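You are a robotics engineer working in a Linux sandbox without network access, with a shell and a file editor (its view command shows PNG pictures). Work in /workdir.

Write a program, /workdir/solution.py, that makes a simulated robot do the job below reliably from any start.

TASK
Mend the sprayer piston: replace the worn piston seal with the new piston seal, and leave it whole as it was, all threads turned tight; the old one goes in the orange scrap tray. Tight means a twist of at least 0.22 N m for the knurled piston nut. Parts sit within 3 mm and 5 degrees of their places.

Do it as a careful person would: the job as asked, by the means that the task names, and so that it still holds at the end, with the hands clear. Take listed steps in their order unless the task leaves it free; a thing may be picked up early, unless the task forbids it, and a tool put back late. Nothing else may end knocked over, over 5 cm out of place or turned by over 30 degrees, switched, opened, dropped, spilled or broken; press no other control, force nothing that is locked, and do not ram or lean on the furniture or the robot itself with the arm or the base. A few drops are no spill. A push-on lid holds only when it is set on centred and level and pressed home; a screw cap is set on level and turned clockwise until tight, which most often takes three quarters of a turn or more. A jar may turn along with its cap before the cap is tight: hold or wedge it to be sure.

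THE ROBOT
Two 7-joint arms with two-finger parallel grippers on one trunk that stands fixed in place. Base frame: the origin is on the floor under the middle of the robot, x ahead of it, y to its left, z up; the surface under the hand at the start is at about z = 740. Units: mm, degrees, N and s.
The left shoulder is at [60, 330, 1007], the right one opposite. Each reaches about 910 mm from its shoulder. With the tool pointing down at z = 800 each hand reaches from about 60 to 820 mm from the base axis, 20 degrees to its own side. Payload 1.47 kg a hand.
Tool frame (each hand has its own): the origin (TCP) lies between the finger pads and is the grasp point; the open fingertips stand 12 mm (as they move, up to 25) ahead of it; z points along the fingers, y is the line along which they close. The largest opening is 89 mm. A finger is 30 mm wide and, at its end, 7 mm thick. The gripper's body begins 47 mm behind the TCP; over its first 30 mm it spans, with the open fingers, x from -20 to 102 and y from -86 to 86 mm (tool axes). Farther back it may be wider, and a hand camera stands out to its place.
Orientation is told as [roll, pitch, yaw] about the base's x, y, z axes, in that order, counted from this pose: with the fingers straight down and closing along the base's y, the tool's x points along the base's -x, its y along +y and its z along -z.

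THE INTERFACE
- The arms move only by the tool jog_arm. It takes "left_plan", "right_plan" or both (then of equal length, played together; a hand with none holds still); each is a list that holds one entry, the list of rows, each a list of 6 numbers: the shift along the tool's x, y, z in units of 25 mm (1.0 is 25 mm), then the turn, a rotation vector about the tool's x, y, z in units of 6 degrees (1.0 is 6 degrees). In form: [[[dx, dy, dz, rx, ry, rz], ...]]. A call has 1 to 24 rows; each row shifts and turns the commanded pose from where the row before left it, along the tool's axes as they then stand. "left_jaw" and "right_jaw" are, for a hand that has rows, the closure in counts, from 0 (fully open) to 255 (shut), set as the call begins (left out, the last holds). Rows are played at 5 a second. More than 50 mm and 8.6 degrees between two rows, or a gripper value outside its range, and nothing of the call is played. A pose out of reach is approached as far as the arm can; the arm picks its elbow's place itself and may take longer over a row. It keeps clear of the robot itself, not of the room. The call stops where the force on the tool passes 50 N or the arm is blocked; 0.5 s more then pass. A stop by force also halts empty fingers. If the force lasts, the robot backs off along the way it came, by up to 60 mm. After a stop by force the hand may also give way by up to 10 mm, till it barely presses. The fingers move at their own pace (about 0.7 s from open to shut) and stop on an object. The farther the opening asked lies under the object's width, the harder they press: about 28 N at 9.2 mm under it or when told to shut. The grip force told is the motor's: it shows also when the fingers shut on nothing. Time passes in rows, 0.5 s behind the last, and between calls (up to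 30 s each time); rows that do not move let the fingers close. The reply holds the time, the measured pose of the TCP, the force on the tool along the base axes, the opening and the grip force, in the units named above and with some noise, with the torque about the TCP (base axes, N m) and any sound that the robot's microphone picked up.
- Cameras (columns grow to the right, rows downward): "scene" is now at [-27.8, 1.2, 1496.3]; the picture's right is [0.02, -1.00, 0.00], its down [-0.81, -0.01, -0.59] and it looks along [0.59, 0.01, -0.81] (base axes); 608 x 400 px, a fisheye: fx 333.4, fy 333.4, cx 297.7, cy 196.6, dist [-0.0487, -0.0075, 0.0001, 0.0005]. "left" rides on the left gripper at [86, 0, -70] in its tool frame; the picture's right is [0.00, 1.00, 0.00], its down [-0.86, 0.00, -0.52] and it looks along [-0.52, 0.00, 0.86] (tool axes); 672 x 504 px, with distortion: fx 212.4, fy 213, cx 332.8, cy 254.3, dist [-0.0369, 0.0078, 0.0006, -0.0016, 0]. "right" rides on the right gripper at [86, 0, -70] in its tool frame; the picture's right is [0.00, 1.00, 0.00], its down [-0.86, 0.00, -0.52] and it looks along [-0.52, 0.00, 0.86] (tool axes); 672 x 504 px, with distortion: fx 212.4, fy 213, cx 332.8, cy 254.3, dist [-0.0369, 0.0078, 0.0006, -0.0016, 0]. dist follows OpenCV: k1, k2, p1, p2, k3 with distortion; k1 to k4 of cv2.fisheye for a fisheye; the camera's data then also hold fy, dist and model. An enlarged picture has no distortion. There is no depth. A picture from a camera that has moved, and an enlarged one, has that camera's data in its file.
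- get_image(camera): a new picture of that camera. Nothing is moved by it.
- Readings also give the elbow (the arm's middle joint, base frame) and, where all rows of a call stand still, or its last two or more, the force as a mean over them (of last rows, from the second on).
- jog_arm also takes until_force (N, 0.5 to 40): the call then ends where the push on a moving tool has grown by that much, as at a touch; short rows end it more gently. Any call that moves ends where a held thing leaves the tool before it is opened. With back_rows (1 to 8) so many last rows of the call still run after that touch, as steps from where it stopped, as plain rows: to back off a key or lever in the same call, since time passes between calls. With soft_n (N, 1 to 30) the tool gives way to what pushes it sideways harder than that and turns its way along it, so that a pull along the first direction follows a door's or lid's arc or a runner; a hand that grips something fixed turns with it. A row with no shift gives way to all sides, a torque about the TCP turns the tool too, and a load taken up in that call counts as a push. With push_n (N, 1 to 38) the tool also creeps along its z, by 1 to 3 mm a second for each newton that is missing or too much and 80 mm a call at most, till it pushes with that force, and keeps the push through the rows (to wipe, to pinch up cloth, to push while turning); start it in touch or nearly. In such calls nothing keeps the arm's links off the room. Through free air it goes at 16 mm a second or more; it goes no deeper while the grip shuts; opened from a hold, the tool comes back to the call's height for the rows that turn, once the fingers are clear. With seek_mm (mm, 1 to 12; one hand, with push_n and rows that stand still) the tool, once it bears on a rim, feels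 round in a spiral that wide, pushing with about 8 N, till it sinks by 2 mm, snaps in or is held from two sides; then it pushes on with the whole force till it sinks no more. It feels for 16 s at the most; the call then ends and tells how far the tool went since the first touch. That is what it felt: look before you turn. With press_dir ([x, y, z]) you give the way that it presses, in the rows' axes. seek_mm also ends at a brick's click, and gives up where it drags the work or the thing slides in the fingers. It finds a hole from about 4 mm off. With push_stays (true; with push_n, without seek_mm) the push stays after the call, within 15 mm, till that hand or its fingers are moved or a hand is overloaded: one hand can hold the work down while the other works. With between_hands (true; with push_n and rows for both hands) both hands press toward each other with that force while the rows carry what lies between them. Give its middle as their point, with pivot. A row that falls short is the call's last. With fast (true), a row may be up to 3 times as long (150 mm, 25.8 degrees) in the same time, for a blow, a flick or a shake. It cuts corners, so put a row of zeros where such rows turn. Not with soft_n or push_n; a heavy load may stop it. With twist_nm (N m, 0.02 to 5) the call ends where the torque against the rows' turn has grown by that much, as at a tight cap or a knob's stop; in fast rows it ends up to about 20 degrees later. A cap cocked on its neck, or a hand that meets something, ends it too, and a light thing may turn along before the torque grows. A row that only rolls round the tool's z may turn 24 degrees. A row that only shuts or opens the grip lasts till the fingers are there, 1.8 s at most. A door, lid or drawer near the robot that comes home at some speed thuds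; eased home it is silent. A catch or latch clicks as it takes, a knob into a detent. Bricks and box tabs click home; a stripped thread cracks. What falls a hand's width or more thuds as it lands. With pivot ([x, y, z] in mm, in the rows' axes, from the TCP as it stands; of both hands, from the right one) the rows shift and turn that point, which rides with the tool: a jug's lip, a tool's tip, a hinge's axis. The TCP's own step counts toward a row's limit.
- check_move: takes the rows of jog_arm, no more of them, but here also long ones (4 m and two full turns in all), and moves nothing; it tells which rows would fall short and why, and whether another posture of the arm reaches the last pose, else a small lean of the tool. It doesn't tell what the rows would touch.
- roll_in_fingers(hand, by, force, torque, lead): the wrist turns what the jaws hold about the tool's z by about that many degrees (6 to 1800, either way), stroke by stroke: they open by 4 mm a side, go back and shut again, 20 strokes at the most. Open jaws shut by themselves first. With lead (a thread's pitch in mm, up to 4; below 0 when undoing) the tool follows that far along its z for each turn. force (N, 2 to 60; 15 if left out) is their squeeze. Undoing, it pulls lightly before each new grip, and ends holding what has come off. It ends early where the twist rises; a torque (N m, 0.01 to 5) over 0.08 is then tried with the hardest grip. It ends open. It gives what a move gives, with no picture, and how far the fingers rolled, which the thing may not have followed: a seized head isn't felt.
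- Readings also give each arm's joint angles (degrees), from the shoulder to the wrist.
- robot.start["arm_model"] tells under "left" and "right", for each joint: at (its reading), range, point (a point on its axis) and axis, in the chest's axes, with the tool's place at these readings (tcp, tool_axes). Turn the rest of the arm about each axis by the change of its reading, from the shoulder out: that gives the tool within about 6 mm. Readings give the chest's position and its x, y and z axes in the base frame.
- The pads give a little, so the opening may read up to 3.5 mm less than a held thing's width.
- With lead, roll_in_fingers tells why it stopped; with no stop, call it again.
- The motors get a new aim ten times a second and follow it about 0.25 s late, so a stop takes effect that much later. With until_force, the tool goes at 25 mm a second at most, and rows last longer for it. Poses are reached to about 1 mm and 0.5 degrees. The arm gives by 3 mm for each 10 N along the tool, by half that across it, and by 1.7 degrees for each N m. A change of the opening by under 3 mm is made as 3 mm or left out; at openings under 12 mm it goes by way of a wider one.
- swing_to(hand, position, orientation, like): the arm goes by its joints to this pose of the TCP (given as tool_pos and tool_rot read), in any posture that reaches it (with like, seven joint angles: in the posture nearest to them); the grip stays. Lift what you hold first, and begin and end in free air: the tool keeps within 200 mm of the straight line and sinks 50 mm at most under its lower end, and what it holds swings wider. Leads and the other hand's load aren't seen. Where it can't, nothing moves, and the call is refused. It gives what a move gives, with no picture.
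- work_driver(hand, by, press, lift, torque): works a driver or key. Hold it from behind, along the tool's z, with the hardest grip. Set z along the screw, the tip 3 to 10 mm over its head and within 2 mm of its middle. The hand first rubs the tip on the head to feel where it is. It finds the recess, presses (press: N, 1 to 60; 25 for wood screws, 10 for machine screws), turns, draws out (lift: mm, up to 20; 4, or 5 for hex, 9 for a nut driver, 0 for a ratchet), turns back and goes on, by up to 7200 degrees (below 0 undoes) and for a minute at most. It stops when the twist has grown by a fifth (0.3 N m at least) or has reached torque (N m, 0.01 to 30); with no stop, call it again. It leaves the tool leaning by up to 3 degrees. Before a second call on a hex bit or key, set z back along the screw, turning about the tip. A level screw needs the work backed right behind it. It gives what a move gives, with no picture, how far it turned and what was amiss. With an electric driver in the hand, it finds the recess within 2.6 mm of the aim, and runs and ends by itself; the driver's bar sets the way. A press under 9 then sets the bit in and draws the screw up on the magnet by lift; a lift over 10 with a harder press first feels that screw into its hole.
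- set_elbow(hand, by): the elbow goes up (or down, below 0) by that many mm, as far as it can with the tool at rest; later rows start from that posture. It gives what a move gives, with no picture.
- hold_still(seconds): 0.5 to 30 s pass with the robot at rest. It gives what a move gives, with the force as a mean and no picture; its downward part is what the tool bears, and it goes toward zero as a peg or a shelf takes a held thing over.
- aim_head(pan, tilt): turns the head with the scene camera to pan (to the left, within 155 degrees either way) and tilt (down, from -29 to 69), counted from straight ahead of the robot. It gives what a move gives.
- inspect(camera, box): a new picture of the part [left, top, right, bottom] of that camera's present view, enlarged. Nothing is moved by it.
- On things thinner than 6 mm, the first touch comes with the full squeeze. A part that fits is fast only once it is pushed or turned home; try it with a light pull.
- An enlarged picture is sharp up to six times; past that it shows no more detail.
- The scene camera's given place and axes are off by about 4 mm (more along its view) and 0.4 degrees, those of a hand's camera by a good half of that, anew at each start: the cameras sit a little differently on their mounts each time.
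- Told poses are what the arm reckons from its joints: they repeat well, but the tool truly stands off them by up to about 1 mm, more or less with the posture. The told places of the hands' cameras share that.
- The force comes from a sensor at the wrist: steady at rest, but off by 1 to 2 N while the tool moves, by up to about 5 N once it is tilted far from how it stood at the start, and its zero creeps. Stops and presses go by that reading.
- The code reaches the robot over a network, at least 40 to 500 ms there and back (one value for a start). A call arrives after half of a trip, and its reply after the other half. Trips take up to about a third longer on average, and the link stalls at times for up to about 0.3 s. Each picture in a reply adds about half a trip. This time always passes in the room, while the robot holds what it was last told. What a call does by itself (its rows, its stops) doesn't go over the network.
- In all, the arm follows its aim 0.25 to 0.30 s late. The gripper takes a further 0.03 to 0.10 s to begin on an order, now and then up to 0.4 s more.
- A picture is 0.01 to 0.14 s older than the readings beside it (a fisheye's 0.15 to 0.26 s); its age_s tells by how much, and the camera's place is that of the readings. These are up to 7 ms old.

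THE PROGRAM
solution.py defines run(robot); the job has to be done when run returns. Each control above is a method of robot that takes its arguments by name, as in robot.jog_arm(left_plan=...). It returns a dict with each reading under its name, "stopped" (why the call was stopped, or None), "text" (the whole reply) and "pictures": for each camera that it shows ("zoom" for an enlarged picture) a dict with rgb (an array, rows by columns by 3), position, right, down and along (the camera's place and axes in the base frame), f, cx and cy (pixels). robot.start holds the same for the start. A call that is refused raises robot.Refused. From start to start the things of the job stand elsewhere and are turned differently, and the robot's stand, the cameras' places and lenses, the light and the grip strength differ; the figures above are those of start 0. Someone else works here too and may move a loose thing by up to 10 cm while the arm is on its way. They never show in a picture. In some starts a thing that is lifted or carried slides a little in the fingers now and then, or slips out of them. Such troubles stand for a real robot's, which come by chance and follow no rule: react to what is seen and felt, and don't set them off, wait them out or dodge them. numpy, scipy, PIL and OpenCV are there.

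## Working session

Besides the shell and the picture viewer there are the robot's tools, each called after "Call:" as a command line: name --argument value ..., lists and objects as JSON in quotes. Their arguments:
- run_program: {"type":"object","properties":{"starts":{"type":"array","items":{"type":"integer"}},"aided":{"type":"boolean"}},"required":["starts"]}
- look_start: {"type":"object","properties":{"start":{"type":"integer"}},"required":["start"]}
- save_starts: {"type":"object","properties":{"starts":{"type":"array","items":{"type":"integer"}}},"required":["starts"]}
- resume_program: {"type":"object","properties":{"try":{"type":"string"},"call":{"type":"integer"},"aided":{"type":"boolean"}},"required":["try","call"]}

Start 0 reads:
time: 0.0
left_tool_pos: [368.0, 133.7, 1170.0]
left_tool_rot: [0.1, 0.0, 0.1]
left_force: [-0.3, 0.0, 0.0]
left_torque: [0.0, -0.04, 0.0]
left_gripper_width: 88.8
left_finger_force: 0.0
left_joint angles: [53.8, -19.2, -16.1, 101.8, -5.3, 96.7, -142.0]
left_elbow: [42.9, 377.9, 1300.0]
right_tool_pos: [361.7, -149.9, 1112.6]
right_tool_rot: [0.0, 0.0, 0.1]
right_force: [0.0, 0.1, 0.0]
right_torque: [-0.01, 0.0, 0.0]
right_gripper_width: 88.8
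right_finger_force: 0.0
right_joint angles: [62.0, -26.5, -23.1, 116.0, -10.1, 88.7, -138.7]
right_elbow: [36.9, -416.8, 1290.9]
chest position: [0.1, 0.1, 1007.0]
chest axes: [[1.0, 0.0004, 0.0], [-0.0004, 1.0, 0.0], [0.0, 0.0, 1.0]]
head pan, tilt: [0.9, 53.7]
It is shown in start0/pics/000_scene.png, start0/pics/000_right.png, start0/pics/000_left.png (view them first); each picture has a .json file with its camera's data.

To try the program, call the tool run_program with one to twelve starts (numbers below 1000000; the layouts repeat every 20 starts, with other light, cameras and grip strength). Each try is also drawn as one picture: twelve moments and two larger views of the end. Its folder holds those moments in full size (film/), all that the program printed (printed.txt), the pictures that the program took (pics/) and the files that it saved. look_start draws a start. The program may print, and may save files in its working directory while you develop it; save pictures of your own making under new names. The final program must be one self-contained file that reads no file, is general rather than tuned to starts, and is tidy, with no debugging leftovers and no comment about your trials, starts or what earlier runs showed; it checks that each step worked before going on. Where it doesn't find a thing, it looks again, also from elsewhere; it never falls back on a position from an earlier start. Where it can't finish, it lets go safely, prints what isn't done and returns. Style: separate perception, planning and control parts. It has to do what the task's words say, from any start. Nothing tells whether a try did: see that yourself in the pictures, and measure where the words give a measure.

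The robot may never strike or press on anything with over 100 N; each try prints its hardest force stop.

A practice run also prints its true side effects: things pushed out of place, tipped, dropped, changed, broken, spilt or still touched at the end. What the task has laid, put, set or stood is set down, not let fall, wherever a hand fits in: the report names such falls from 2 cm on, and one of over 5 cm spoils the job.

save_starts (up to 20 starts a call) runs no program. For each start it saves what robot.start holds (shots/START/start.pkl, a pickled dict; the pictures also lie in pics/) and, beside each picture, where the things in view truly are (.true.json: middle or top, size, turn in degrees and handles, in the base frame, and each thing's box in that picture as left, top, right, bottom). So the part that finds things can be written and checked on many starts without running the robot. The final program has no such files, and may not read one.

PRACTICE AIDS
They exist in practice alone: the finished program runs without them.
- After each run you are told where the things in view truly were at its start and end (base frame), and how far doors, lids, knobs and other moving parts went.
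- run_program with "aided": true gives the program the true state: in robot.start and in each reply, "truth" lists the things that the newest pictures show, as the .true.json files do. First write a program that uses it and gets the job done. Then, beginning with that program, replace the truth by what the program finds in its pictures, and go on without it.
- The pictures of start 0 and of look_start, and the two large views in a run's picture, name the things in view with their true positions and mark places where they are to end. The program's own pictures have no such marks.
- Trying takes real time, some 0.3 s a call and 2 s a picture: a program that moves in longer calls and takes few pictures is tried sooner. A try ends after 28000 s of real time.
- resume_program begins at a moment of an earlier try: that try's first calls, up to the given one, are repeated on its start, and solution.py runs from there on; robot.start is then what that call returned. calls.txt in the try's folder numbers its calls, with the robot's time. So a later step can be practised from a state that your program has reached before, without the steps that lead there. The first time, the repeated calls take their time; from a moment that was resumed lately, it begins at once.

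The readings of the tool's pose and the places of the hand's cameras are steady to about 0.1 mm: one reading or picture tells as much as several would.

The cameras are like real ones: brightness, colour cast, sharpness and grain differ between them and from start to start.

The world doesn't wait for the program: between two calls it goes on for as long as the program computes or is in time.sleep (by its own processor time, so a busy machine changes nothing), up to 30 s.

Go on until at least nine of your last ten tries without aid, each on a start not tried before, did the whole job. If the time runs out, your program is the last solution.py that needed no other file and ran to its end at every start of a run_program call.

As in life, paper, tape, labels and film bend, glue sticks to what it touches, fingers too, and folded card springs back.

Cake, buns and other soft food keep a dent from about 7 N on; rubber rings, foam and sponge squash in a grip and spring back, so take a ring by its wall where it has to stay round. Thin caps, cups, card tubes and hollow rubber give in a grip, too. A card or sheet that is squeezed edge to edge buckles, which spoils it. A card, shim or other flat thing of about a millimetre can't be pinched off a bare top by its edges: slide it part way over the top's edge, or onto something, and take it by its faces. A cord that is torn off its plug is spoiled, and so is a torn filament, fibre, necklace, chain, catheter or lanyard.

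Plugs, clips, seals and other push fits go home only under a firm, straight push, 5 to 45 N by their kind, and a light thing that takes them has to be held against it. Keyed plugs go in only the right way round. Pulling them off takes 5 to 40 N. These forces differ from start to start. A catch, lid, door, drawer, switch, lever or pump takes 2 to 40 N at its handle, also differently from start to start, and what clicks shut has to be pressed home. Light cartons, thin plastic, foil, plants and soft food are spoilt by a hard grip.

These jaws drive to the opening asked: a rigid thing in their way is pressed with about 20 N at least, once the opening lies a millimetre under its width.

```bash
cd /workdir && ls -laR . | head -50 && cat start0/pics/*.json && nproc && python3 -c "import cv2, numpy, scipy; print(cv2.__version__, numpy.__version__, scipy.__version__)"
```

```text
.:
total 16
drwxr-xr-x  4 agent agent 4096 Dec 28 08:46 .
drwxr-xr-x 22 root  root  4096 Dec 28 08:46 ..
drwxr-xr-x  2 agent agent 4096 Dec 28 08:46 pics
drwxr-xr-x  3 agent agent 4096 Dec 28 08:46 start0

./pics:
total 8
drwxr-xr-x 2 agent agent 4096 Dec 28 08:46 .
drwxr-xr-x 4 agent agent 4096 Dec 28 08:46 ..

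./start0:
total 12
drwxr-xr-x 3 agent agent 4096 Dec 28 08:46 .
drwxr-xr-x 4 agent agent 4096 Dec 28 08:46 ..
drwxr-xr-x 2 agent agent 4096 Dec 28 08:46 pics

./start0/pics:
total 1300
drwxr-xr-x 2 agent agent   4096 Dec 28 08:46 .
drwxr-xr-x 3 agent agent   4096 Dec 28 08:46 ..
-rw-r--r-- 1 agent agent    267 Jan  1  1970 000_left.json
-rw-r--r-- 1 agent agent 473608 Jan  1  1970 000_left.png
-rw-r--r-- 1 agent agent    272 Jan  1  1970 000_right.json
-rw-r--r-- 1 agent agent 512580 Jan  1  1970 000_right.png
-rw-r--r-- 1 agent agent    271 Jan  1  1970 000_scene.json
-rw-r--r-- 1 agent agent 318147 Jan  1  1970 000_scene.png
{"position": [282.4, 133.9, 1240.8], "right": [-0.0014, 1.0, 0.0004], "down": [0.856, 0.001, 0.517], "along": [0.517, 0.0011, -0.856], "f": 212.4, "cx": 332.8, "cy": 254.3, "fy": 213.0, "dist": [-0.0369, 0.0078, 0.0006, -0.0016, 0], "model": "radial", "age_s": 0.114}{"position": [276.1, -150.2, 1183.5], "right": [-0.0018, 1.0, -0.0001], "down": [0.856, 0.0015, 0.5171], "along": [0.5171, 0.0009, -0.856], "f": 212.4, "cx": 332.8, "cy": 254.3, "fy": 213.0, "dist": [-0.0369, 0.0078, 0.0006, -0.0016, 0], "model": "radial", "age_s": 0.103}{"position": [-27.8, 1.2, 1496.3], "right": [0.0162, -0.9999, 0.0], "down": [-0.8055, -0.0131, -0.5924], "along": [0.5924, 0.0096, -0.8056], "f": 333.4, "cx": 297.7, "cy": 196.6, "fy": 333.4, "dist": [-0.0487, -0.0075, 0.0001, 0.0005], "model": "fisheye", "age_s": 0.236}2
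4.12.0 2.3.5 1.16.1
```

View /workdir/start0/pics/000_scene.png

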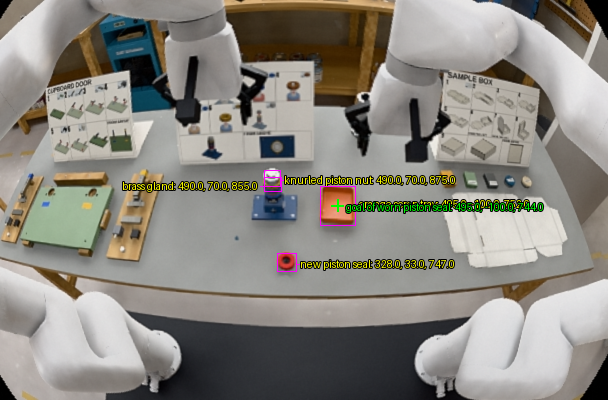

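View /workdir/start0/pics/000_right.png

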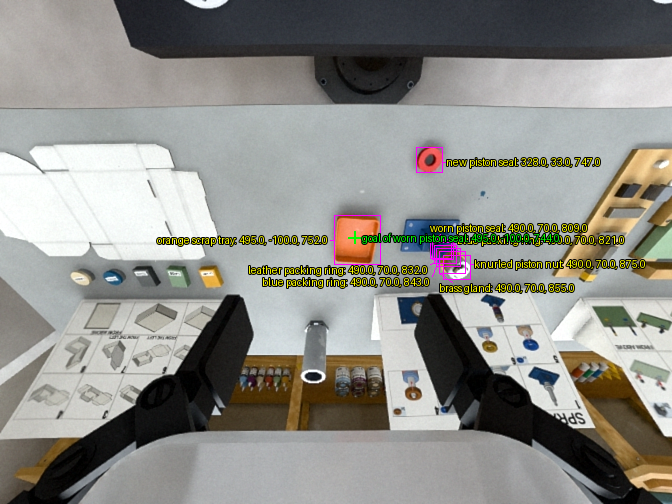

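View /workdir/start0/pics/000_left.png

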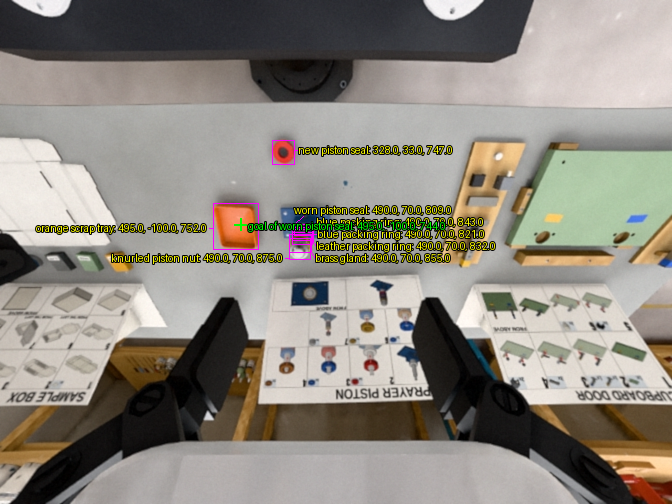

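Call:
save_starts --starts '[0,1,2,3,4,5,6,7,8,9,10,11,12,13,14,15,16,17,18,19]'

```text
shots/0: start.pkl, pics/000_scene.true.json, pics/000_right.true.json, pics/000_left.true.json
shots/1: start.pkl, pics/000_scene.true.json, pics/000_right.true.json, pics/000_left.true.json
shots/2: start.pkl, pics/000_scene.true.json, pics/000_right.true.json, pics/000_left.true.json
shots/3: start.pkl, pics/000_scene.true.json, pics/000_right.true.json, pics/000_left.true.json
shots/4: start.pkl, pics/000_scene.true.json, pics/000_right.true.json, pics/000_left.true.json
shots/5: start.pkl, pics/000_scene.true.json, pics/000_right.true.json, pics/000_left.true.json
shots/6: start.pkl, pics/000_scene.true.json, pics/000_right.true.json, pics/000_left.true.json
shots/7: start.pkl, pics/000_scene.true.json, pics/000_right.true.json, pics/000_left.true.json
shots/8: start.pkl, pics/000_scene.true.json, pics/000_right.true.json, pics/000_left.true.json
shots/9: start.pkl, pics/000_scene.true.json, pics/000_right.true.json, pics/000_left.true.json
shots/10: start.pkl, pics/000_scene.true.json, pics/000_right.true.json, pics/000_left.true.json
shots/11: start.pkl, pics/000_scene.true.json, pics/000_right.true.json, pics/000_left.true.json
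shots/12: start.pkl, pics/000_scene.true.json, pics/000_right.true.json, pics/000_left.true.json
shots/13: start.pkl, pics/000_scene.true.json, pics/000_right.true.json, pics/000_left.true.json
shots/14: start.pkl, pics/000_scene.true.json, pics/000_right.true.json, pics/000_left.true.json
shots/15: start.pkl, pics/000_scene.true.json, pics/000_right.true.json, pics/000_left.true.json
shots/16: start.pkl, pics/000_scene.true.json, pics/000_right.true.json, pics/000_left.true.json
shots/17: start.pkl, pics/000_scene.true.json, pics/000_right.true.json, pics/000_left.true.json
shots/18: start.pkl, pics/000_scene.true.json, pics/000_right.true.json, pics/000_left.true.json
shots/19: start.pkl, pics/000_scene.true.json, pics/000_right.true.json, pics/000_left.true.json
```

```bash
cd /workdir && ls shots/0 shots/0/pics && cat shots/0/pics/000_left.true.json && python3 -c "
import pickle
d=pickle.load(open('shots/0/start.pkl','rb'))
for k,v in d.items():
    if k=='pictures':
        for c,p in v.items(): print(c,{a:(b.shape if a=='rgb' else b) for a,b in p.items()})
    else: print(k,repr(v))
"
```

```text
shots/0:
pics
start.pkl

shots/0/pics:
000_left.json
000_left.png
000_left.true.json
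000_right.json
000_right.png
000_right.true.json
000_scene.json
000_scene.png
000_scene.true.json
{"time_s": 0.0, "things": [{"name": "new piston seal", "centre": [328.0, 33.0, 747.0], "size": [44.0, 44.0, 14.0], "yaw": -145.0, "tilt": 0, "foot_top_z": [740.0, 754.0], "box": [272, 140, 294, 164]}, {"name": "blue packing ring", "centre": [490.0, 70.0, 821.0], "size": [44.0, 44.0, 11.0], "yaw": -90.0, "tilt": 0, "foot_top_z": [816.0, 827.0], "box": [292, 227, 313, 240]}, {"name": "leather packing ring", "centre": [490.0, 70.0, 832.0], "size": [44.0, 44.0, 11.0], "yaw": -90.0, "tilt": 0, "foot_top_z": [827.0, 838.0], "box": [292, 229, 312, 240]}, {"name": "blue packing ring", "centre": [490.0, 70.0, 843.0], "size": [44.0, 44.0, 11.0], "yaw": -90.0, "tilt": 0, "foot_top_z": [838.0, 849.0], "box": [292, 232, 312, 244]}, {"name": "brass gland", "centre": [490.0, 70.0, 855.0], "size": [44.0, 44.0, 12.0], "yaw": -90.0, "tilt": 0, "foot_top_z": [849.0, 861.0], "box": [289, 234, 311, 252]}, {"name": "knurled piston nut", "centre": [490.0, 70.0, 875.0], "size": [37.0, 37.0, 28.0], "yaw": -90.0, "tilt": 0, "foot_top_z": [861.0, 889.0], "box": [289, 238, 310, 259]}, {"name": "worn piston seal", "centre": [490.0, 70.0, 809.0], "size": [44.0, 44.0, 14.0], "yaw": -90.0, "tilt": 0, "foot_top_z": [802.0, 816.0], "box": [294, 224, 313, 235]}, {"name": "scrap", "top": [495.0, -100.0, 744.0], "size": [104.0, 84.0], "yaw": 176.0}, {"name": "orange scrap tray", "centre": [495.0, -100.0, 752.0], "size": [110.0, 90.0, 25.0], "yaw": 176.0, "tilt": 0, "foot_top_z": [740.0, 765.0], "box": [213, 203, 258, 249]}]}stopped None
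text 'time: 0.0\nleft_tool_pos: [368.0, 133.7, 1170.0]\nleft_tool_rot: [0.1, 0.0, 0.1]\nleft_force: [-0.3, 0.0, 0.0]\nleft_torque: [0.0, -0.04, 0.0]\nleft_gripper_width: 88.8\nleft_finger_force: 0.0\nleft_joint angles: [53.8, -19.2, -16.1, 101.8, -5.3, 96.7, -142.0]\nleft_elbow: [42.9, 377.9, 1300.0]\nright_tool_pos: [361.7, -149.9, 1112.6]\nright_tool_rot: [0.0, 0.0, 0.1]\nright_force: [0.0, 0.1, 0.0]\nright_torque: [-0.01, 0.0, 0.0]\nright_gripper_width: 88.8\nright_finger_force: 0.0\nright_joint angles: [62.0, -26.5, -23.1, 116.0, -10.1, 88.7, -138.7]\nright_elbow: [36.9, -416.8, 1290.9]\nchest position: [0.1, 0.1, 1007.0]\nchest axes: [[1.0, 0.0004, 0.0], [-0.0004, 1.0, 0.0], [0.0, 0.0, 1.0]]\nhead pan, tilt: [0.9, 53.7]'
time 0.0
left_tool_pos [368.0, 133.7, 1170.0]
left_tool_rot [0.1, 0.0, 0.1]
left_force [-0.3, 0.0, 0.0]
left_torque [0.0, -0.04, 0.0]
left_gripper_width 88.8
left_finger_force 0.0
left_joint angles [53.8, -19.2, -16.1, 101.8, -5.3, 96.7, -142.0]
left_elbow [42.9, 377.9, 1300.0]
right_tool_pos [361.7, -149.9, 1112.6]
right_tool_rot [0.0, 0.0, 0.1]
right_force [0.0, 0.1, 0.0]
right_torque [-0.01, 0.0, 0.0]
right_gripper_width 88.8
right_finger_force 0.0
right_joint angles [62.0, -26.5, -23.1, 116.0, -10.1, 88.7, -138.7]
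right_elbow [36.9, -416.8, 1290.9]
chest position [0.1, 0.1, 1007.0]
chest axes [[1.0, 0.0004, 0.0], [-0.0004, 1.0, 0.0], [0.0, 0.0, 1.0]]
head pan, tilt [0.9, 53.7]
scene {'position': array([-2.7800e+01,  1.2000e+00,  1.4963e+03]), 'right': array([ 0.0162, -0.9999,  0.    ]), 'down': array([-0.8055, -0.0131, -0.5924]), 'along': array([ 0.5924,  0.0096, -0.8056]), 'f': 333.4, 'cx': 297.7, 'cy': 196.6, 'fy': 333.4, 'dist': array([-0.0487, -0.0075,  0.0001,  0.0005]), 'model': 'fisheye', 'age_s': 0.236, 'rgb': (400, 608, 3)}
right {'position': array([ 276.1, -150.2, 1183.5]), 'right': array([-1.8e-03,  1.0e+00, -1.0e-04]), 'down': array([0.856 , 0.0015, 0.5171]), 'along': array([ 0.5171,  0.0009, -0.856 ]), 'f': 212.4, 'cx': 332.8, 'cy': 254.3, 'fy': 213.0, 'dist': array([-0.0369,  0.0078,  0.0006, -0.0016,  0.    ]), 'model': 'radial', 'age_s': 0.103, 'rgb': (504, 672, 3)}
left {'position': array([ 282.4,  133.9, 1240.8]), 'right': array([-1.4e-03,  1.0e+00,  4.0e-04]), 'down': array([0.856, 0.001, 0.517]), 'along': array([ 0.517 ,  0.0011, -0.856 ]), 'f': 212.4, 'cx': 332.8, 'cy': 254.3, 'fy': 213.0, 'dist': array([-0.0369,  0.0078,  0.0006, -0.0016,  0.    ]), 'model': 'radial', 'age_s': 0.114, 'rgb': (504, 672, 3)}
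arm_model {'left': {'at': [53.81, -19.24, -16.09, 101.84, -5.31, 96.71, -142.01], 'range': [[-175.0, 175.0], [-116.0, 118.0], [-175.0, 175.0], [-3.0, 181.0], [-175.0, 175.0], [-95.0, 178.0], [-175.0, 175.0]], 'point': [[60.0, 330.0, 0.0], [60.0, 330.0, 0.0], [3.0, 407.9, 276.6], [42.9, 378.1, 293.3], [308.4, 180.0, 409.7], [308.4, 180.0, 409.7], [368.3, 133.3, 312.7]], 'axis': [[0.0, 0.0, -1.0], [0.8071, 0.5904, 0.0], [0.1946, -0.266, -0.9441], [0.6209, 0.7785, -0.0914], [-0.7831, 0.6109, -0.1162], [0.615, 0.7885, 0.0006], [0.0002, -0.0009, 1.0]], 'slides': [False, False, False, False, False, False, False], 'tcp': [368.3, 133.5, 162.9], 'tool_axes': [[-1.0, -0.0006, 0.0002], [-0.0006, 1.0, 0.0009], [-0.0002, 0.0009, -1.0]]}, 'right': {'at': [62.01, -26.55, -23.15, 115.98, -10.11, 88.7, -138.74], 'range': [[-175.0, 175.0], [-116.0, 118.0], [-175.0, 175.0], [-3.0, 181.0], [-175.0, 175.0], [-95.0, 178.0], [-175.0, 175.0]], 'point': [[60.0, -330.0, 0.0], [60.0, -330.0, 0.0], [-1.5, -445.6, 262.1], [37.0, -417.2, 283.7], [304.5, -200.2, 352.3], [304.5, -200.2, 352.3], [361.6, -150.0, 255.3]], 'axis': [[0.0, 0.0, 1.0], [-0.883, 0.4693, 0.0], [-0.2097, -0.3946, 0.8946], [-0.6469, 0.742, 0.1757], [0.7509, 0.66, -0.0224], [-0.6602, 0.7511, 0.0001], [0.0001, 0.0002, -1.0]], 'slides': [False, False, False, False, False, False, False], 'tcp': [361.6, -150.0, 105.5], 'tool_axes': [[-1.0, -0.0008, -0.0001], [-0.0008, 1.0, 0.0002], [0.0001, 0.0002, -1.0]]}}
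```

```bash
cd /workdir && python3 -c "
import json,pickle
for s in range(20):
    th={}
    L=[]
    for c in ['scene','left','right']:
        for t in json.load(open(f'shots/{s}/pics/000_{c}.true.json'))['things']:
            k=(t['name'],tuple(t.get('centre',t.get('top'))))
            th[k]=t
    d=pickle.load(open(f'shots/{s}/start.pkl','rb'))
    print('---',s,d['left_tool_pos'],d['left_tool_rot'],d['right_tool_pos'],d['right_tool_rot'],d['chest position'],d['head pan, tilt'])
    for k,t in sorted(th.items(),key=lambda kv:(kv[0][1][0],kv[0][1][2])):
        print('   ',k[0],k[1],t['size'],t['yaw'],t.get('tilt'),t.get('foot_top_z'))
"
```

```text
--- 0 [368.0, 133.7, 1170.0] [0.1, 0.0, 0.1] [361.7, -149.9, 1112.6] [0.0, 0.0, 0.1] [0.1, 0.1, 1007.0] [0.9, 53.7]
    new piston seal (328.0, 33.0, 747.0) [44.0, 44.0, 14.0] -145.0 0 [740.0, 754.0]
    worn piston seal (490.0, 70.0, 809.0) [44.0, 44.0, 14.0] -90.0 0 [802.0, 816.0]
    blue packing ring (490.0, 70.0, 821.0) [44.0, 44.0, 11.0] -90.0 0 [816.0, 827.0]
    leather packing ring (490.0, 70.0, 832.0) [44.0, 44.0, 11.0] -90.0 0 [827.0, 838.0]
    blue packing ring (490.0, 70.0, 843.0) [44.0, 44.0, 11.0] -90.0 0 [838.0, 849.0]
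    brass gland (490.0, 70.0, 855.0) [44.0, 44.0, 12.0] -90.0 0 [849.0, 861.0]
    knurled piston nut (490.0, 70.0, 875.0) [37.0, 37.0, 28.0] -90.0 0 [861.0, 889.0]
    scrap (495.0, -100.0, 744.0) [104.0, 84.0] 176.0 None None
    orange scrap tray (495.0, -100.0, 752.0) [110.0, 90.0, 25.0] 176.0 0 [740.0, 765.0]
--- 1 [340.8, 192.3, 1113.4] [0.1, 0.1, 0.0] [421.5, -192.1, 1065.7] [0.1, 0.0, 0.0] [-0.1, -0.1, 1007.1] [14.2, 58.3]Traceback (most recent call last):
  File "<string>", line 13, in <module>
    print('   ',k[0],k[1],t['size'],t['yaw'],t.get('tilt'),t.get('foot_top_z'))
                          ~^^^^^^^^
KeyError: 'size'
```

```bash
cd /workdir && mkdir -p v && python3 -c "
from PIL import Image
for k in range(0,20,10):
    W=Image.new('RGB',(608*3,400*4))
    for i in range(10):
        W.paste(Image.open(f'shots/{k+i}/pics/000_scene.png'),(608*(i%3),400*(i//3)))
    W.save(f'v/scenes{k}.png')
"
```

```text
(no output)
```

```bash
cd /workdir && python3 -c "
import json,pickle
for s in range(20):
    th={}
    L=[]
    for c in ['scene','left','right']:
        for t in json.load(open(f'shots/{s}/pics/000_{c}.true.json'))['things']:
            k=(t['name'],tuple(t.get('centre',t.get('top',[0,0,0]))))
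            th[k]=t
    d=pickle.load(open(f'shots/{s}/start.pkl','rb'))
    print('---',s,d['left_tool_pos'],d['left_tool_rot'],d['right_tool_pos'],d['right_tool_rot'],d['chest position'],d['head pan, tilt'])
    for k,t in sorted(th.items(),key=lambda kv:(kv[0][1][0],kv[0][1][2])):
        if k[0]=='scrap': continue
        if 'size' not in t: print('    ??',t); continue
        print('   ',k[0],k[1],t['size'],t['yaw'],t.get('foot_top_z'))
"
```

```text
--- 0 [368.0, 133.7, 1170.0] [0.1, 0.0, 0.1] [361.7, -149.9, 1112.6] [0.0, 0.0, 0.1] [0.1, 0.1, 1007.0] [0.9, 53.7]
    new piston seal (328.0, 33.0, 747.0) [44.0, 44.0, 14.0] -145.0 [740.0, 754.0]
    worn piston seal (490.0, 70.0, 809.0) [44.0, 44.0, 14.0] -90.0 [802.0, 816.0]
    blue packing ring (490.0, 70.0, 821.0) [44.0, 44.0, 11.0] -90.0 [816.0, 827.0]
    leather packing ring (490.0, 70.0, 832.0) [44.0, 44.0, 11.0] -90.0 [827.0, 838.0]
    blue packing ring (490.0, 70.0, 843.0) [44.0, 44.0, 11.0] -90.0 [838.0, 849.0]
    brass gland (490.0, 70.0, 855.0) [44.0, 44.0, 12.0] -90.0 [849.0, 861.0]
    knurled piston nut (490.0, 70.0, 875.0) [37.0, 37.0, 28.0] -90.0 [861.0, 889.0]
    orange scrap tray (495.0, -100.0, 752.0) [110.0, 90.0, 25.0] 176.0 [740.0, 765.0]
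--- 1 [340.8, 192.3, 1113.4] [0.1, 0.1, 0.0] [421.5, -192.1, 1065.7] [0.1, 0.0, 0.0] [-0.1, -0.1, 1007.1] [14.2, 58.3]
    ?? {'name': 'white sample box right front ear', 'centre': [370.0, -441.0, 741.0], 'handles': [[374.0, -418.0, 741.0]], 'moves': 'turns', 'axis': [1.0, 0.0, 0.0], 'pivot': [369.0, -470.0, 741.0], 'now': -0.0, 'shut_open': [90.0, 0.0], 'box': [165, 135, 209, 163]}
    ?? {'name': 'white sample box inner wall', 'centre': [475.0, -389.0, 741.0], 'handles': [[475.0, -374.0, 741.0]], 'moves': 'turns', 'axis': [1.0, 0.0, 0.0], 'pivot': [475.0, -413.0, 741.0], 'now': 0.0, 'shut_open': [90.0, 0.0], 'box': [207, 165, 250, 244]}
    ?? {'name': 'white sample box wall top', 'centre': [475.0, -416.0, 741.0], 'moves': 'turns', 'axis': [1.0, 0.0, 0.0], 'pivot': [475.0, -420.0, 741.0], 'now': -0.0, 'shut_open': [90.0, 0.0], 'box': [203, 165, 229, 244]}
    ?? {'name': 'white sample box front wall', 'centre': [475.0, -443.0, 741.0], 'moves': 'turns', 'axis': [1.0, 0.0, 0.0], 'pivot': [475.0, -467.0, 741.0], 'now': -0.0, 'shut_open': [90.0, 0.0], 'box': [176, 163, 228, 246]}
    worn piston seal (540.0, 120.0, 809.0) [44.0, 44.0, 14.0] -90.0 [802.0, 816.0]
    blue packing ring (540.0, 120.0, 821.0) [44.0, 44.0, 11.0] -90.0 [816.0, 827.0]
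    leather packing ring (540.0, 120.0, 832.0) [44.0, 44.0, 11.0] -90.0 [827.0, 838.0]
    blue packing ring (540.0, 120.0, 843.0) [44.0, 44.0, 11.0] -90.0 [838.0, 849.0]
    brass gland (540.0, 120.0, 855.0) [44.0, 44.0, 12.0] -90.0 [849.0, 861.0]
    knurled piston nut (540.0, 120.0, 875.0) [37.0, 37.0, 28.0] -90.0 [861.0, 889.0]
    new piston seal (541.0, 2.0, 747.0) [44.0, 44.0, 14.0] -131.0 [740.0, 754.0]
    ?? {'name': 'white sample box left front ear', 'centre': [580.0, -441.0, 741.0], 'handles': [[571.0, -418.0, 741.0]], 'moves': 'turns', 'axis': [1.0, 0.0, 0.0], 'pivot': [581.0, -470.0, 741.0], 'now': -0.0, 'shut_open': [90.0, 0.0], 'box': [204, 246, 235, 263]}
    orange scrap tray (616.0, -138.0, 752.0) [110.0, 90.0, 25.0] 171.0 [740.0, 765.0]
    yellow sample block (650.0, -410.0, 749.0) [40.0, 55.0, 18.0] -86.0 [740.0, 758.0]
--- 2 [356.4, 162.9, 1119.0] [0.0, 0.0, 0.1] [375.0, -112.1, 1125.6] [0.0, 0.1, 0.0] [-0.2, 0.1, 1007.0] [5.1, 47.8]
    new piston seal (381.0, 50.0, 747.0) [44.0, 44.0, 14.0] 87.0 [740.0, 754.0]
    orange scrap tray (438.0, -102.0, 752.0) [110.0, 90.0, 25.0] -96.0 [740.0, 765.0]
    worn piston seal (490.0, 70.0, 809.0) [44.0, 44.0, 14.0] -90.0 [802.0, 816.0]
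    blue packing ring (490.0, 70.0, 821.0) [44.0, 44.0, 11.0] -90.0 [816.0, 827.0]
    leather packing ring (490.0, 70.0, 832.0) [44.0, 44.0, 11.0] -90.0 [827.0, 838.0]
    blue packing ring (490.0, 70.0, 843.0) [44.0, 44.0, 11.0] -90.0 [838.0, 849.0]
    brass gland (490.0, 70.0, 855.0) [44.0, 44.0, 12.0] -90.0 [849.0, 861.0]
    knurled piston nut (490.0, 70.0, 875.0) [37.0, 37.0, 28.0] -90.0 [861.0, 889.0]
--- 3 [386.9, 255.5, 1100.3] [0.4, -0.1, 0.0] [381.2, -89.1, 1108.6] [0.0, 0.0, 0.1] [-0.0, 0.1, 1007.2] [9.0, 53.1]
    new piston seal (400.0, 58.0, 747.0) [44.0, 44.0, 14.0] 62.0 [740.0, 754.0]
    orange scrap tray (539.0, -18.0, 752.0) [110.0, 90.0, 25.0] 1.0 [740.0, 765.0]
    worn piston seal (540.0, 170.0, 809.0) [44.0, 44.0, 14.0] -90.0 [802.0, 816.0]
    blue packing ring (540.0, 170.0, 821.0) [44.0, 44.0, 11.0] -90.0 [816.0, 827.0]
    leather packing ring (540.0, 170.0, 832.0) [44.0, 44.0, 11.0] -90.0 [827.0, 838.0]
    blue packing ring (540.0, 170.0, 843.0) [44.0, 44.0, 11.0] -90.0 [838.0, 849.0]
    brass gland (540.0, 170.0, 855.0) [44.0, 44.0, 12.0] -90.0 [849.0, 861.0]
    knurled piston nut (540.0, 170.0, 875.0) [37.0, 37.0, 28.0] -90.0 [861.0, 889.0]
--- 4 [372.3, 123.1, 1167.5] [0.0, 0.1, 0.4] [363.0, -147.4, 1149.5] [0.0, 0.0, -0.1] [0.0, -0.1, 1006.9] [-32.0, 68.8]
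    worn piston seal (540.0, 20.0, 809.0) [44.0, 44.0, 14.0] -90.0 [802.0, 816.0]
    blue packing ring (540.0, 20.0, 821.0) [44.0, 44.0, 11.0] -90.0 [816.0, 827.0]
    leather packing ring (540.0, 20.0, 832.0) [44.0, 44.0, 11.0] -90.0 [827.0, 838.0]
    blue packing ring (540.0, 20.0, 843.0) [44.0, 44.0, 11.0] -90.0 [838.0, 849.0]
    brass gland (540.0, 20.0, 855.0) [44.0, 44.0, 12.0] -90.0 [849.0, 861.0]
    knurled piston nut (540.0, 20.0, 875.0) [37.0, 37.0, 28.0] -90.0 [861.0, 889.0]
    new piston seal (640.0, -1.0, 747.0) [44.0, 44.0, 14.0] 136.0 [740.0, 754.0]
--- 5 [398.1, 236.2, 1090.8] [0.0, 0.1, 0.0] [377.4, -103.8, 1079.3] [0.0, 0.0, 0.0] [0.1, -0.1, 1006.9] [2.0, 60.0]
    arm cover (330.0, 506.0, 757.0) [25.0, 27.0, 13.0] -90.0 [750.0, 763.0]
    new piston seal (371.0, -20.0, 747.0) [44.0, 44.0, 14.0] -96.0 [740.0, 754.0]
    ?? {'name': 'white sample box inner wall', 'centre': [375.0, -390.0, 741.0], 'handles': [[375.0, -374.0, 741.0]], 'moves': 'turns', 'axis': [1.0, 0.0, 0.0], 'pivot': [375.0, -413.0, 741.0], 'now': 0.0, 'shut_open': [90.0, 0.0], 'box': [149, 131, 205, 219]}
    flange cover (377.0, 535.0, 755.0) [70.0, 23.0, 11.0] -90.0 [750.0, 761.0]
    worn piston seal (440.0, 120.0, 809.0) [44.0, 44.0, 14.0] -90.0 [802.0, 816.0]
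    blue packing ring (440.0, 120.0, 821.0) [44.0, 44.0, 11.0] -90.0 [816.0, 827.0]
    leather packing ring (440.0, 120.0, 832.0) [44.0, 44.0, 11.0] -90.0 [827.0, 838.0]
    blue packing ring (440.0, 120.0, 843.0) [44.0, 44.0, 11.0] -90.0 [838.0, 849.0]
    brass gland (440.0, 120.0, 855.0) [44.0, 44.0, 12.0] -90.0 [849.0, 861.0]
    knurled piston nut (440.0, 120.0, 875.0) [37.0, 37.0, 28.0] -90.0 [861.0, 889.0]
    yellow taped hinge (485.0, 535.0, 766.0) [62.0, 129.0, 32.0] -90.0 [750.0, 782.0]
    orange scrap tray (502.0, -79.0, 752.0) [110.0, 90.0, 25.0] -172.0 [740.0, 765.0]
    leaflet (665.0, 201.0, 873.0) [420.0, 193.0, 265.0] -89.0 [740.0, 1005.0]
--- 6 [363.1, 146.8, 1155.3] [0.1, 0.0, 0.1] [378.9, -98.9, 1162.5] [-0.1, 0.0, 0.0] [0.1, 0.2, 1006.9] [-1.3, 49.2]
    orange scrap tray (497.0, 57.0, 752.0) [110.0, 90.0, 25.0] 50.0 [740.0, 765.0]
    new piston seal (596.0, -111.0, 747.0) [44.0, 44.0, 14.0] -32.0 [740.0, 754.0]
    worn piston seal (640.0, 120.0, 809.0) [44.0, 44.0, 14.0] -90.0 [802.0, 816.0]
    blue packing ring (640.0, 120.0, 821.0) [44.0, 44.0, 11.0] -90.0 [816.0, 827.0]
    leather packing ring (640.0, 120.0, 832.0) [44.0, 44.0, 11.0] -90.0 [827.0, 838.0]
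    blue packing ring (640.0, 120.0, 843.0) [44.0, 44.0, 11.0] -90.0 [838.0, 849.0]
    brass gland (640.0, 120.0, 855.0) [44.0, 44.0, 12.0] -90.0 [849.0, 861.0]
    knurled piston nut (640.0, 120.0, 875.0) [37.0, 37.0, 28.0] -90.0 [861.0, 889.0]
--- 7 [375.2, 115.3, 1125.5] [-0.1, -0.1, 0.2] [350.2, -175.3, 1146.0] [0.0, -0.3, 0.0] [0.0, 0.0, 1007.0] [-18.2, 50.8]
    new piston seal (412.0, 7.0, 747.0) [44.0, 44.0, 14.0] -158.0 [740.0, 754.0]
    arm cover (430.0, 356.0, 757.0) [25.0, 27.0, 13.0] -90.0 [750.0, 763.0]
    orange scrap tray (524.0, -185.0, 752.0) [110.0, 90.0, 25.0] 24.0 [740.0, 765.0]
    worn piston seal (540.0, -30.0, 809.0) [44.0, 44.0, 14.0] -90.0 [802.0, 816.0]
    blue packing ring (540.0, -30.0, 821.0) [44.0, 44.0, 11.0] -90.0 [816.0, 827.0]
    leather packing ring (540.0, -30.0, 832.0) [44.0, 44.0, 11.0] -90.0 [827.0, 838.0]
    blue packing ring (540.0, -30.0, 843.0) [44.0, 44.0, 11.0] -90.0 [838.0, 849.0]
    brass gland (540.0, -30.0, 855.0) [44.0, 44.0, 12.0] -90.0 [849.0, 861.0]
    knurled piston nut (540.0, -30.0, 875.0) [37.0, 37.0, 28.0] -90.0 [861.0, 889.0]
--- 8 [354.2, 166.8, 1104.7] [0.0, 0.0, 0.0] [405.4, -223.8, 1098.8] [0.1, -0.1, 0.0] [-0.1, -0.0, 1007.0] [-25.6, 59.9]
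    ?? {'name': 'white sample box right front ear', 'centre': [370.0, -491.0, 741.0], 'handles': [[374.0, -468.0, 741.0]], 'moves': 'turns', 'axis': [1.0, 0.0, 0.0], 'pivot': [369.0, -520.0, 741.0], 'now': -0.0, 'shut_open': [90.0, 0.0], 'box': [171, 147, 211, 172]}
    new piston seal (430.0, -37.0, 747.0) [44.0, 44.0, 14.0] 149.0 [740.0, 754.0]
    ?? {'name': 'white sample box inner wall', 'centre': [475.0, -439.0, 741.0], 'handles': [[475.0, -424.0, 741.0]], 'moves': 'turns', 'axis': [1.0, 0.0, 0.0], 'pivot': [475.0, -463.0, 741.0], 'now': 0.0, 'shut_open': [90.0, 0.0], 'box': [209, 173, 249, 246]}
    ?? {'name': 'white sample box wall top', 'centre': [475.0, -466.0, 741.0], 'moves': 'turns', 'axis': [1.0, 0.0, 0.0], 'pivot': [475.0, -470.0, 741.0], 'now': -0.0, 'shut_open': [90.0, 0.0], 'box': [206, 174, 230, 246]}
    orange scrap tray (511.0, -159.0, 752.0) [110.0, 90.0, 25.0] 89.0 [740.0, 765.0]
    worn piston seal (540.0, 70.0, 809.0) [44.0, 44.0, 14.0] -90.0 [802.0, 816.0]
    blue packing ring (540.0, 70.0, 821.0) [44.0, 44.0, 11.0] -90.0 [816.0, 827.0]
    leather packing ring (540.0, 70.0, 832.0) [44.0, 44.0, 11.0] -90.0 [827.0, 838.0]
    blue packing ring (540.0, 70.0, 843.0) [44.0, 44.0, 11.0] -90.0 [838.0, 849.0]
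    brass gland (540.0, 70.0, 855.0) [44.0, 44.0, 12.0] -90.0 [849.0, 861.0]
    knurled piston nut (540.0, 70.0, 875.0) [37.0, 37.0, 28.0] -90.0 [861.0, 889.0]
--- 9 [364.4, 143.7, 1164.0] [0.0, 0.0, 0.1] [364.0, -147.1, 1134.3] [0.0, 0.0, 0.0] [-0.0, 0.1, 1006.9] [-0.1, 50.2]
    new piston seal (491.0, -51.0, 747.0) [44.0, 44.0, 14.0] 125.0 [740.0, 754.0]
    orange scrap tray (505.0, -188.0, 752.0) [110.0, 90.0, 25.0] -6.0 [740.0, 765.0]
    worn piston seal (640.0, 70.0, 809.0) [44.0, 44.0, 14.0] -90.0 [802.0, 816.0]
    blue packing ring (640.0, 70.0, 821.0) [44.0, 44.0, 11.0] -90.0 [816.0, 827.0]
    leather packing ring (640.0, 70.0, 832.0) [44.0, 44.0, 11.0] -90.0 [827.0, 838.0]
    blue packing ring (640.0, 70.0, 843.0) [44.0, 44.0, 11.0] -90.0 [838.0, 849.0]
    brass gland (640.0, 70.0, 855.0) [44.0, 44.0, 12.0] -90.0 [849.0, 861.0]
    knurled piston nut (640.0, 70.0, 875.0) [37.0, 37.0, 28.0] -90.0 [861.0, 889.0]
--- 10 [360.4, 153.4, 1125.0] [0.0, 0.0, 0.0] [370.7, -126.0, 1154.1] [0.0, 0.0, 0.0] [0.0, 0.1, 1007.0] [4.0, 52.3]
    new piston seal (423.0, -63.0, 747.0) [44.0, 44.0, 14.0] 109.0 [740.0, 754.0]
    orange scrap tray (533.0, -117.0, 752.0) [110.0, 90.0, 25.0] 88.0 [740.0, 765.0]
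    worn piston seal (540.0, 70.0, 809.0) [44.0, 44.0, 14.0] -90.0 [802.0, 816.0]
    blue packing ring (540.0, 70.0, 821.0) [44.0, 44.0, 11.0] -90.0 [816.0, 827.0]
    leather packing ring (540.0, 70.0, 832.0) [44.0, 44.0, 11.0] -90.0 [827.0, 838.0]
    blue packing ring (540.0, 70.0, 843.0) [44.0, 44.0, 11.0] -90.0 [838.0, 849.0]
    brass gland (540.0, 70.0, 855.0) [44.0, 44.0, 12.0] -90.0 [849.0, 861.0]
    knurled piston nut (540.0, 70.0, 875.0) [37.0, 37.0, 28.0] -90.0 [861.0, 889.0]
--- 11 [368.2, 133.2, 1101.6] [0.0, 0.0, 0.1] [366.1, -140.6, 1143.0] [-0.1, -0.4, 0.4] [0.1, -0.1, 1006.9] [-8.5, 50.7]
    new piston seal (502.0, 24.0, 747.0) [44.0, 44.0, 14.0] -116.0 [740.0, 754.0]
    worn piston seal (640.0, 20.0, 809.0) [44.0, 44.0, 14.0] -90.0 [802.0, 816.0]
    blue packing ring (640.0, 20.0, 821.0) [44.0, 44.0, 11.0] -90.0 [816.0, 827.0]
    leather packing ring (640.0, 20.0, 832.0) [44.0, 44.0, 11.0] -90.0 [827.0, 838.0]
    blue packing ring (640.0, 20.0, 843.0) [44.0, 44.0, 11.0] -90.0 [838.0, 849.0]
    brass gland (640.0, 20.0, 855.0) [44.0, 44.0, 12.0] -90.0 [849.0, 861.0]
    knurled piston nut (640.0, 20.0, 875.0) [37.0, 37.0, 28.0] -90.0 [861.0, 889.0]
--- 12 [381.0, 91.0, 1126.3] [0.0, -0.1, 0.0] [331.5, -208.2, 1158.2] [-0.1, 0.0, 0.0] [-0.1, -0.0, 1007.1] [-9.4, 46.8]
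    new piston seal (566.0, -20.0, 747.0) [44.0, 44.0, 14.0] 73.0 [740.0, 754.0]
    worn piston seal (640.0, 20.0, 809.0) [44.0, 44.0, 14.0] -90.0 [802.0, 816.0]
    blue packing ring (640.0, 20.0, 821.0) [44.0, 44.0, 11.0] -90.0 [816.0, 827.0]
    leather packing ring (640.0, 20.0, 832.0) [44.0, 44.0, 11.0] -90.0 [827.0, 838.0]
    blue packing ring (640.0, 20.0, 843.0) [44.0, 44.0, 11.0] -90.0 [838.0, 849.0]
    brass gland (640.0, 20.0, 855.0) [44.0, 44.0, 12.0] -90.0 [849.0, 861.0]
    knurled piston nut (640.0, 20.0, 875.0) [37.0, 37.0, 28.0] -90.0 [861.0, 889.0]
--- 13 [420.5, 193.2, 1064.9] [0.0, 0.0, 0.0] [366.8, -136.5, 1105.0] [0.0, 0.0, 0.1] [0.2, -0.1, 1007.1] [0.0, 52.2]
    new piston seal (412.0, 69.0, 747.0) [44.0, 44.0, 14.0] -108.0 [740.0, 754.0]
    arm cover (430.0, 506.0, 757.0) [25.0, 27.0, 13.0] -90.0 [750.0, 763.0]
    worn piston seal (540.0, 120.0, 809.0) [44.0, 44.0, 14.0] -90.0 [802.0, 816.0]
    blue packing ring (540.0, 120.0, 821.0) [44.0, 44.0, 11.0] -90.0 [816.0, 827.0]
    leather packing ring (540.0, 120.0, 832.0) [44.0, 44.0, 11.0] -90.0 [827.0, 838.0]
    blue packing ring (540.0, 120.0, 843.0) [44.0, 44.0, 11.0] -90.0 [838.0, 849.0]
    brass gland (540.0, 120.0, 855.0) [44.0, 44.0, 12.0] -90.0 [849.0, 861.0]
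    knurled piston nut (540.0, 120.0, 875.0) [37.0, 37.0, 28.0] -90.0 [861.0, 889.0]
    orange scrap tray (603.0, -62.0, 752.0) [110.0, 90.0, 25.0] -119.0 [740.0, 765.0]
    leaflet (801.0, 159.0, 873.0) [420.0, 193.0, 265.0] -86.0 [740.0, 1005.0]
--- 14 [357.2, 160.3, 1108.2] [0.2, 0.0, 0.0] [400.1, -231.4, 1087.3] [-0.1, 0.1, 0.0] [-0.0, -0.1, 1007.1] [12.5, 26.9]
    ?? {'name': 'white sample box right front ear', 'centre': [370.0, -491.0, 741.0], 'handles': [[374.0, -468.0, 741.0]], 'moves': 'turns', 'axis': [1.0, 0.0, 0.0], 'pivot': [369.0, -520.0, 741.0], 'now': -0.0, 'shut_open': [90.0, 0.0], 'box': [170, 147, 210, 173]}
    ?? {'name': 'white sample box inner wall', 'centre': [475.0, -439.0, 741.0], 'handles': [[475.0, -424.0, 741.0]], 'moves': 'turns', 'axis': [1.0, 0.0, 0.0], 'pivot': [475.0, -463.0, 741.0], 'now': 0.0, 'shut_open': [90.0, 0.0], 'box': [209, 175, 250, 248]}
    ?? {'name': 'white sample box wall top', 'centre': [475.0, -466.0, 741.0], 'moves': 'turns', 'axis': [1.0, 0.0, 0.0], 'pivot': [475.0, -470.0, 741.0], 'now': -0.0, 'shut_open': [90.0, 0.0], 'box': [205, 175, 230, 248]}
    ?? {'name': 'white sample box front wall', 'centre': [475.0, -493.0, 741.0], 'moves': 'turns', 'axis': [1.0, 0.0, 0.0], 'pivot': [475.0, -517.0, 741.0], 'now': -0.0, 'shut_open': [90.0, 0.0], 'box': [180, 173, 228, 250]}
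    worn piston seal (540.0, 70.0, 809.0) [44.0, 44.0, 14.0] -90.0 [802.0, 816.0]
    blue packing ring (540.0, 70.0, 821.0) [44.0, 44.0, 11.0] -90.0 [816.0, 827.0]
    leather packing ring (540.0, 70.0, 832.0) [44.0, 44.0, 11.0] -90.0 [827.0, 838.0]
    blue packing ring (540.0, 70.0, 843.0) [44.0, 44.0, 11.0] -90.0 [838.0, 849.0]
    brass gland (540.0, 70.0, 855.0) [44.0, 44.0, 12.0] -90.0 [849.0, 861.0]
    knurled piston nut (540.0, 70.0, 875.0) [37.0, 37.0, 28.0] -90.0 [861.0, 889.0]
    new piston seal (586.0, -50.0, 747.0) [44.0, 44.0, 14.0] 5.0 [740.0, 754.0]
    orange scrap tray (593.0, -163.0, 752.0) [110.0, 90.0, 25.0] -106.0 [740.0, 765.0]
--- 15 [397.2, 236.9, 1083.6] [0.0, 0.0, 0.1] [384.8, -72.2, 1146.0] [0.0, 0.0, 0.0] [-0.0, -0.0, 1007.0] [0.4, 48.8]
    door buffer (430.0, 535.0, 752.0) [14.0, 14.0, 18.0] -90.0 [743.0, 761.0]
    arm cover (480.0, 506.0, 757.0) [25.0, 27.0, 13.0] -90.0 [750.0, 763.0]
    orange scrap tray (543.0, -65.0, 752.0) [110.0, 90.0, 25.0] -79.0 [740.0, 765.0]
    worn piston seal (590.0, 120.0, 809.0) [44.0, 44.0, 14.0] -90.0 [802.0, 816.0]
    blue packing ring (590.0, 120.0, 821.0) [44.0, 44.0, 11.0] -90.0 [816.0, 827.0]
    leather packing ring (590.0, 120.0, 832.0) [44.0, 44.0, 11.0] -90.0 [827.0, 838.0]
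    blue packing ring (590.0, 120.0, 843.0) [44.0, 44.0, 11.0] -90.0 [838.0, 849.0]
    brass gland (590.0, 120.0, 855.0) [44.0, 44.0, 12.0] -90.0 [849.0, 861.0]
    knurled piston nut (590.0, 120.0, 875.0) [37.0, 37.0, 28.0] -90.0 [861.0, 889.0]
    new piston seal (698.0, 108.0, 747.0) [44.0, 44.0, 14.0] 6.0 [740.0, 754.0]
--- 16 [387.2, 58.0, 1064.4] [0.0, 0.0, 0.1] [328.3, -213.6, 1137.1] [0.0, 0.1, 0.0] [-0.0, -0.1, 1007.0] [-22.0, 56.2]
    arm cover (430.0, 356.0, 757.0) [25.0, 27.0, 13.0] -90.0 [750.0, 763.0]
    new piston seal (444.0, -99.0, 747.0) [44.0, 44.0, 14.0] -146.0 [740.0, 754.0]
    worn piston seal (540.0, -30.0, 809.0) [44.0, 44.0, 14.0] -90.0 [802.0, 816.0]
    blue packing ring (540.0, -30.0, 821.0) [44.0, 44.0, 11.0] -90.0 [816.0, 827.0]
    leather packing ring (540.0, -30.0, 832.0) [44.0, 44.0, 11.0] -90.0 [827.0, 838.0]
    blue packing ring (540.0, -30.0, 843.0) [44.0, 44.0, 11.0] -90.0 [838.0, 849.0]
    brass gland (540.0, -30.0, 855.0) [44.0, 44.0, 12.0] -90.0 [849.0, 861.0]
    knurled piston nut (540.0, -30.0, 875.0) [37.0, 37.0, 28.0] -90.0 [861.0, 889.0]
    leaflet (759.0, 4.0, 873.0) [420.0, 193.0, 265.0] -89.0 [740.0, 1005.0]
--- 17 [409.2, 216.2, 1085.0] [0.0, -0.1, 0.0] [377.3, -103.4, 1138.3] [0.0, 0.0, 0.0] [0.2, 0.0, 1007.1] [-6.3, 45.5]
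    new piston seal (550.0, 38.0, 747.0) [44.0, 44.0, 14.0] -113.0 [740.0, 754.0]
    worn piston seal (640.0, 120.0, 809.0) [44.0, 44.0, 14.0] -90.0 [802.0, 816.0]
    blue packing ring (640.0, 120.0, 821.0) [44.0, 44.0, 11.0] -90.0 [816.0, 827.0]
    leather packing ring (640.0, 120.0, 832.0) [44.0, 44.0, 11.0] -90.0 [827.0, 838.0]
    blue packing ring (640.0, 120.0, 843.0) [44.0, 44.0, 11.0] -90.0 [838.0, 849.0]
    brass gland (640.0, 120.0, 855.0) [44.0, 44.0, 12.0] -90.0 [849.0, 861.0]
    knurled piston nut (640.0, 120.0, 875.0) [37.0, 37.0, 28.0] -90.0 [861.0, 889.0]
--- 18 [462.9, 652.2, 1123.8] [0.0, 0.1, -0.1] [427.6, -176.1, 1065.3] [0.3, 0.1, 0.0] [0.1, -0.1, 1007.1] [-9.6, 42.0]
    door buffer (530.0, 485.0, 752.0) [14.0, 14.0, 18.0] -90.0 [743.0, 761.0]
    hinge damper (577.0, 514.0, 762.0) [25.0, 40.0, 24.0] -90.0 [750.0, 774.0]
    new piston seal (580.0, -201.0, 747.0) [44.0, 44.0, 14.0] 62.0 [740.0, 754.0]
    arm cover (580.0, 456.0, 757.0) [25.0, 27.0, 13.0] -90.0 [750.0, 763.0]
    green cupboard door (625.0, 770.0, 761.0) [360.0, 220.0, 19.0] -90.0 [752.0, 771.0]
    flange cover (627.0, 485.0, 755.0) [70.0, 23.0, 11.0] -90.0 [750.0, 761.0]
    worn piston seal (690.0, 70.0, 809.0) [44.0, 44.0, 14.0] -90.0 [802.0, 816.0]
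    blue packing ring (690.0, 70.0, 821.0) [44.0, 44.0, 11.0] -90.0 [816.0, 827.0]
    leather packing ring (690.0, 70.0, 832.0) [44.0, 44.0, 11.0] -90.0 [827.0, 838.0]
    blue packing ring (690.0, 70.0, 843.0) [44.0, 44.0, 11.0] -90.0 [838.0, 849.0]
    brass gland (690.0, 70.0, 855.0) [44.0, 44.0, 12.0] -90.0 [849.0, 861.0]
    knurled piston nut (690.0, 70.0, 875.0) [37.0, 37.0, 28.0] -90.0 [861.0, 889.0]
    orange scrap tray (736.0, -143.0, 752.0) [110.0, 90.0, 25.0] -123.0 [740.0, 765.0]
--- 19 [379.5, 98.0, 1111.8] [0.0, 0.0, 0.0] [348.0, -179.3, 1140.2] [0.0, 0.0, 0.0] [0.1, -0.2, 1006.8] [1.3, 57.7]
    new piston seal (392.0, -150.0, 747.0) [44.0, 44.0, 14.0] -59.0 [740.0, 754.0]
    worn piston seal (490.0, 70.0, 809.0) [44.0, 44.0, 14.0] -90.0 [802.0, 816.0]
    blue packing ring (490.0, 70.0, 821.0) [44.0, 44.0, 11.0] -90.0 [816.0, 827.0]
    leather packing ring (490.0, 70.0, 832.0) [44.0, 44.0, 11.0] -90.0 [827.0, 838.0]
    blue packing ring (490.0, 70.0, 843.0) [44.0, 44.0, 11.0] -90.0 [838.0, 849.0]
    brass gland (490.0, 70.0, 855.0) [44.0, 44.0, 12.0] -90.0 [849.0, 861.0]
    knurled piston nut (490.0, 70.0, 875.0) [37.0, 37.0, 28.0] -90.0 [861.0, 889.0]
    orange scrap tray (516.0, -115.0, 752.0) [110.0, 90.0, 25.0] -141.0 [740.0, 765.0]
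```

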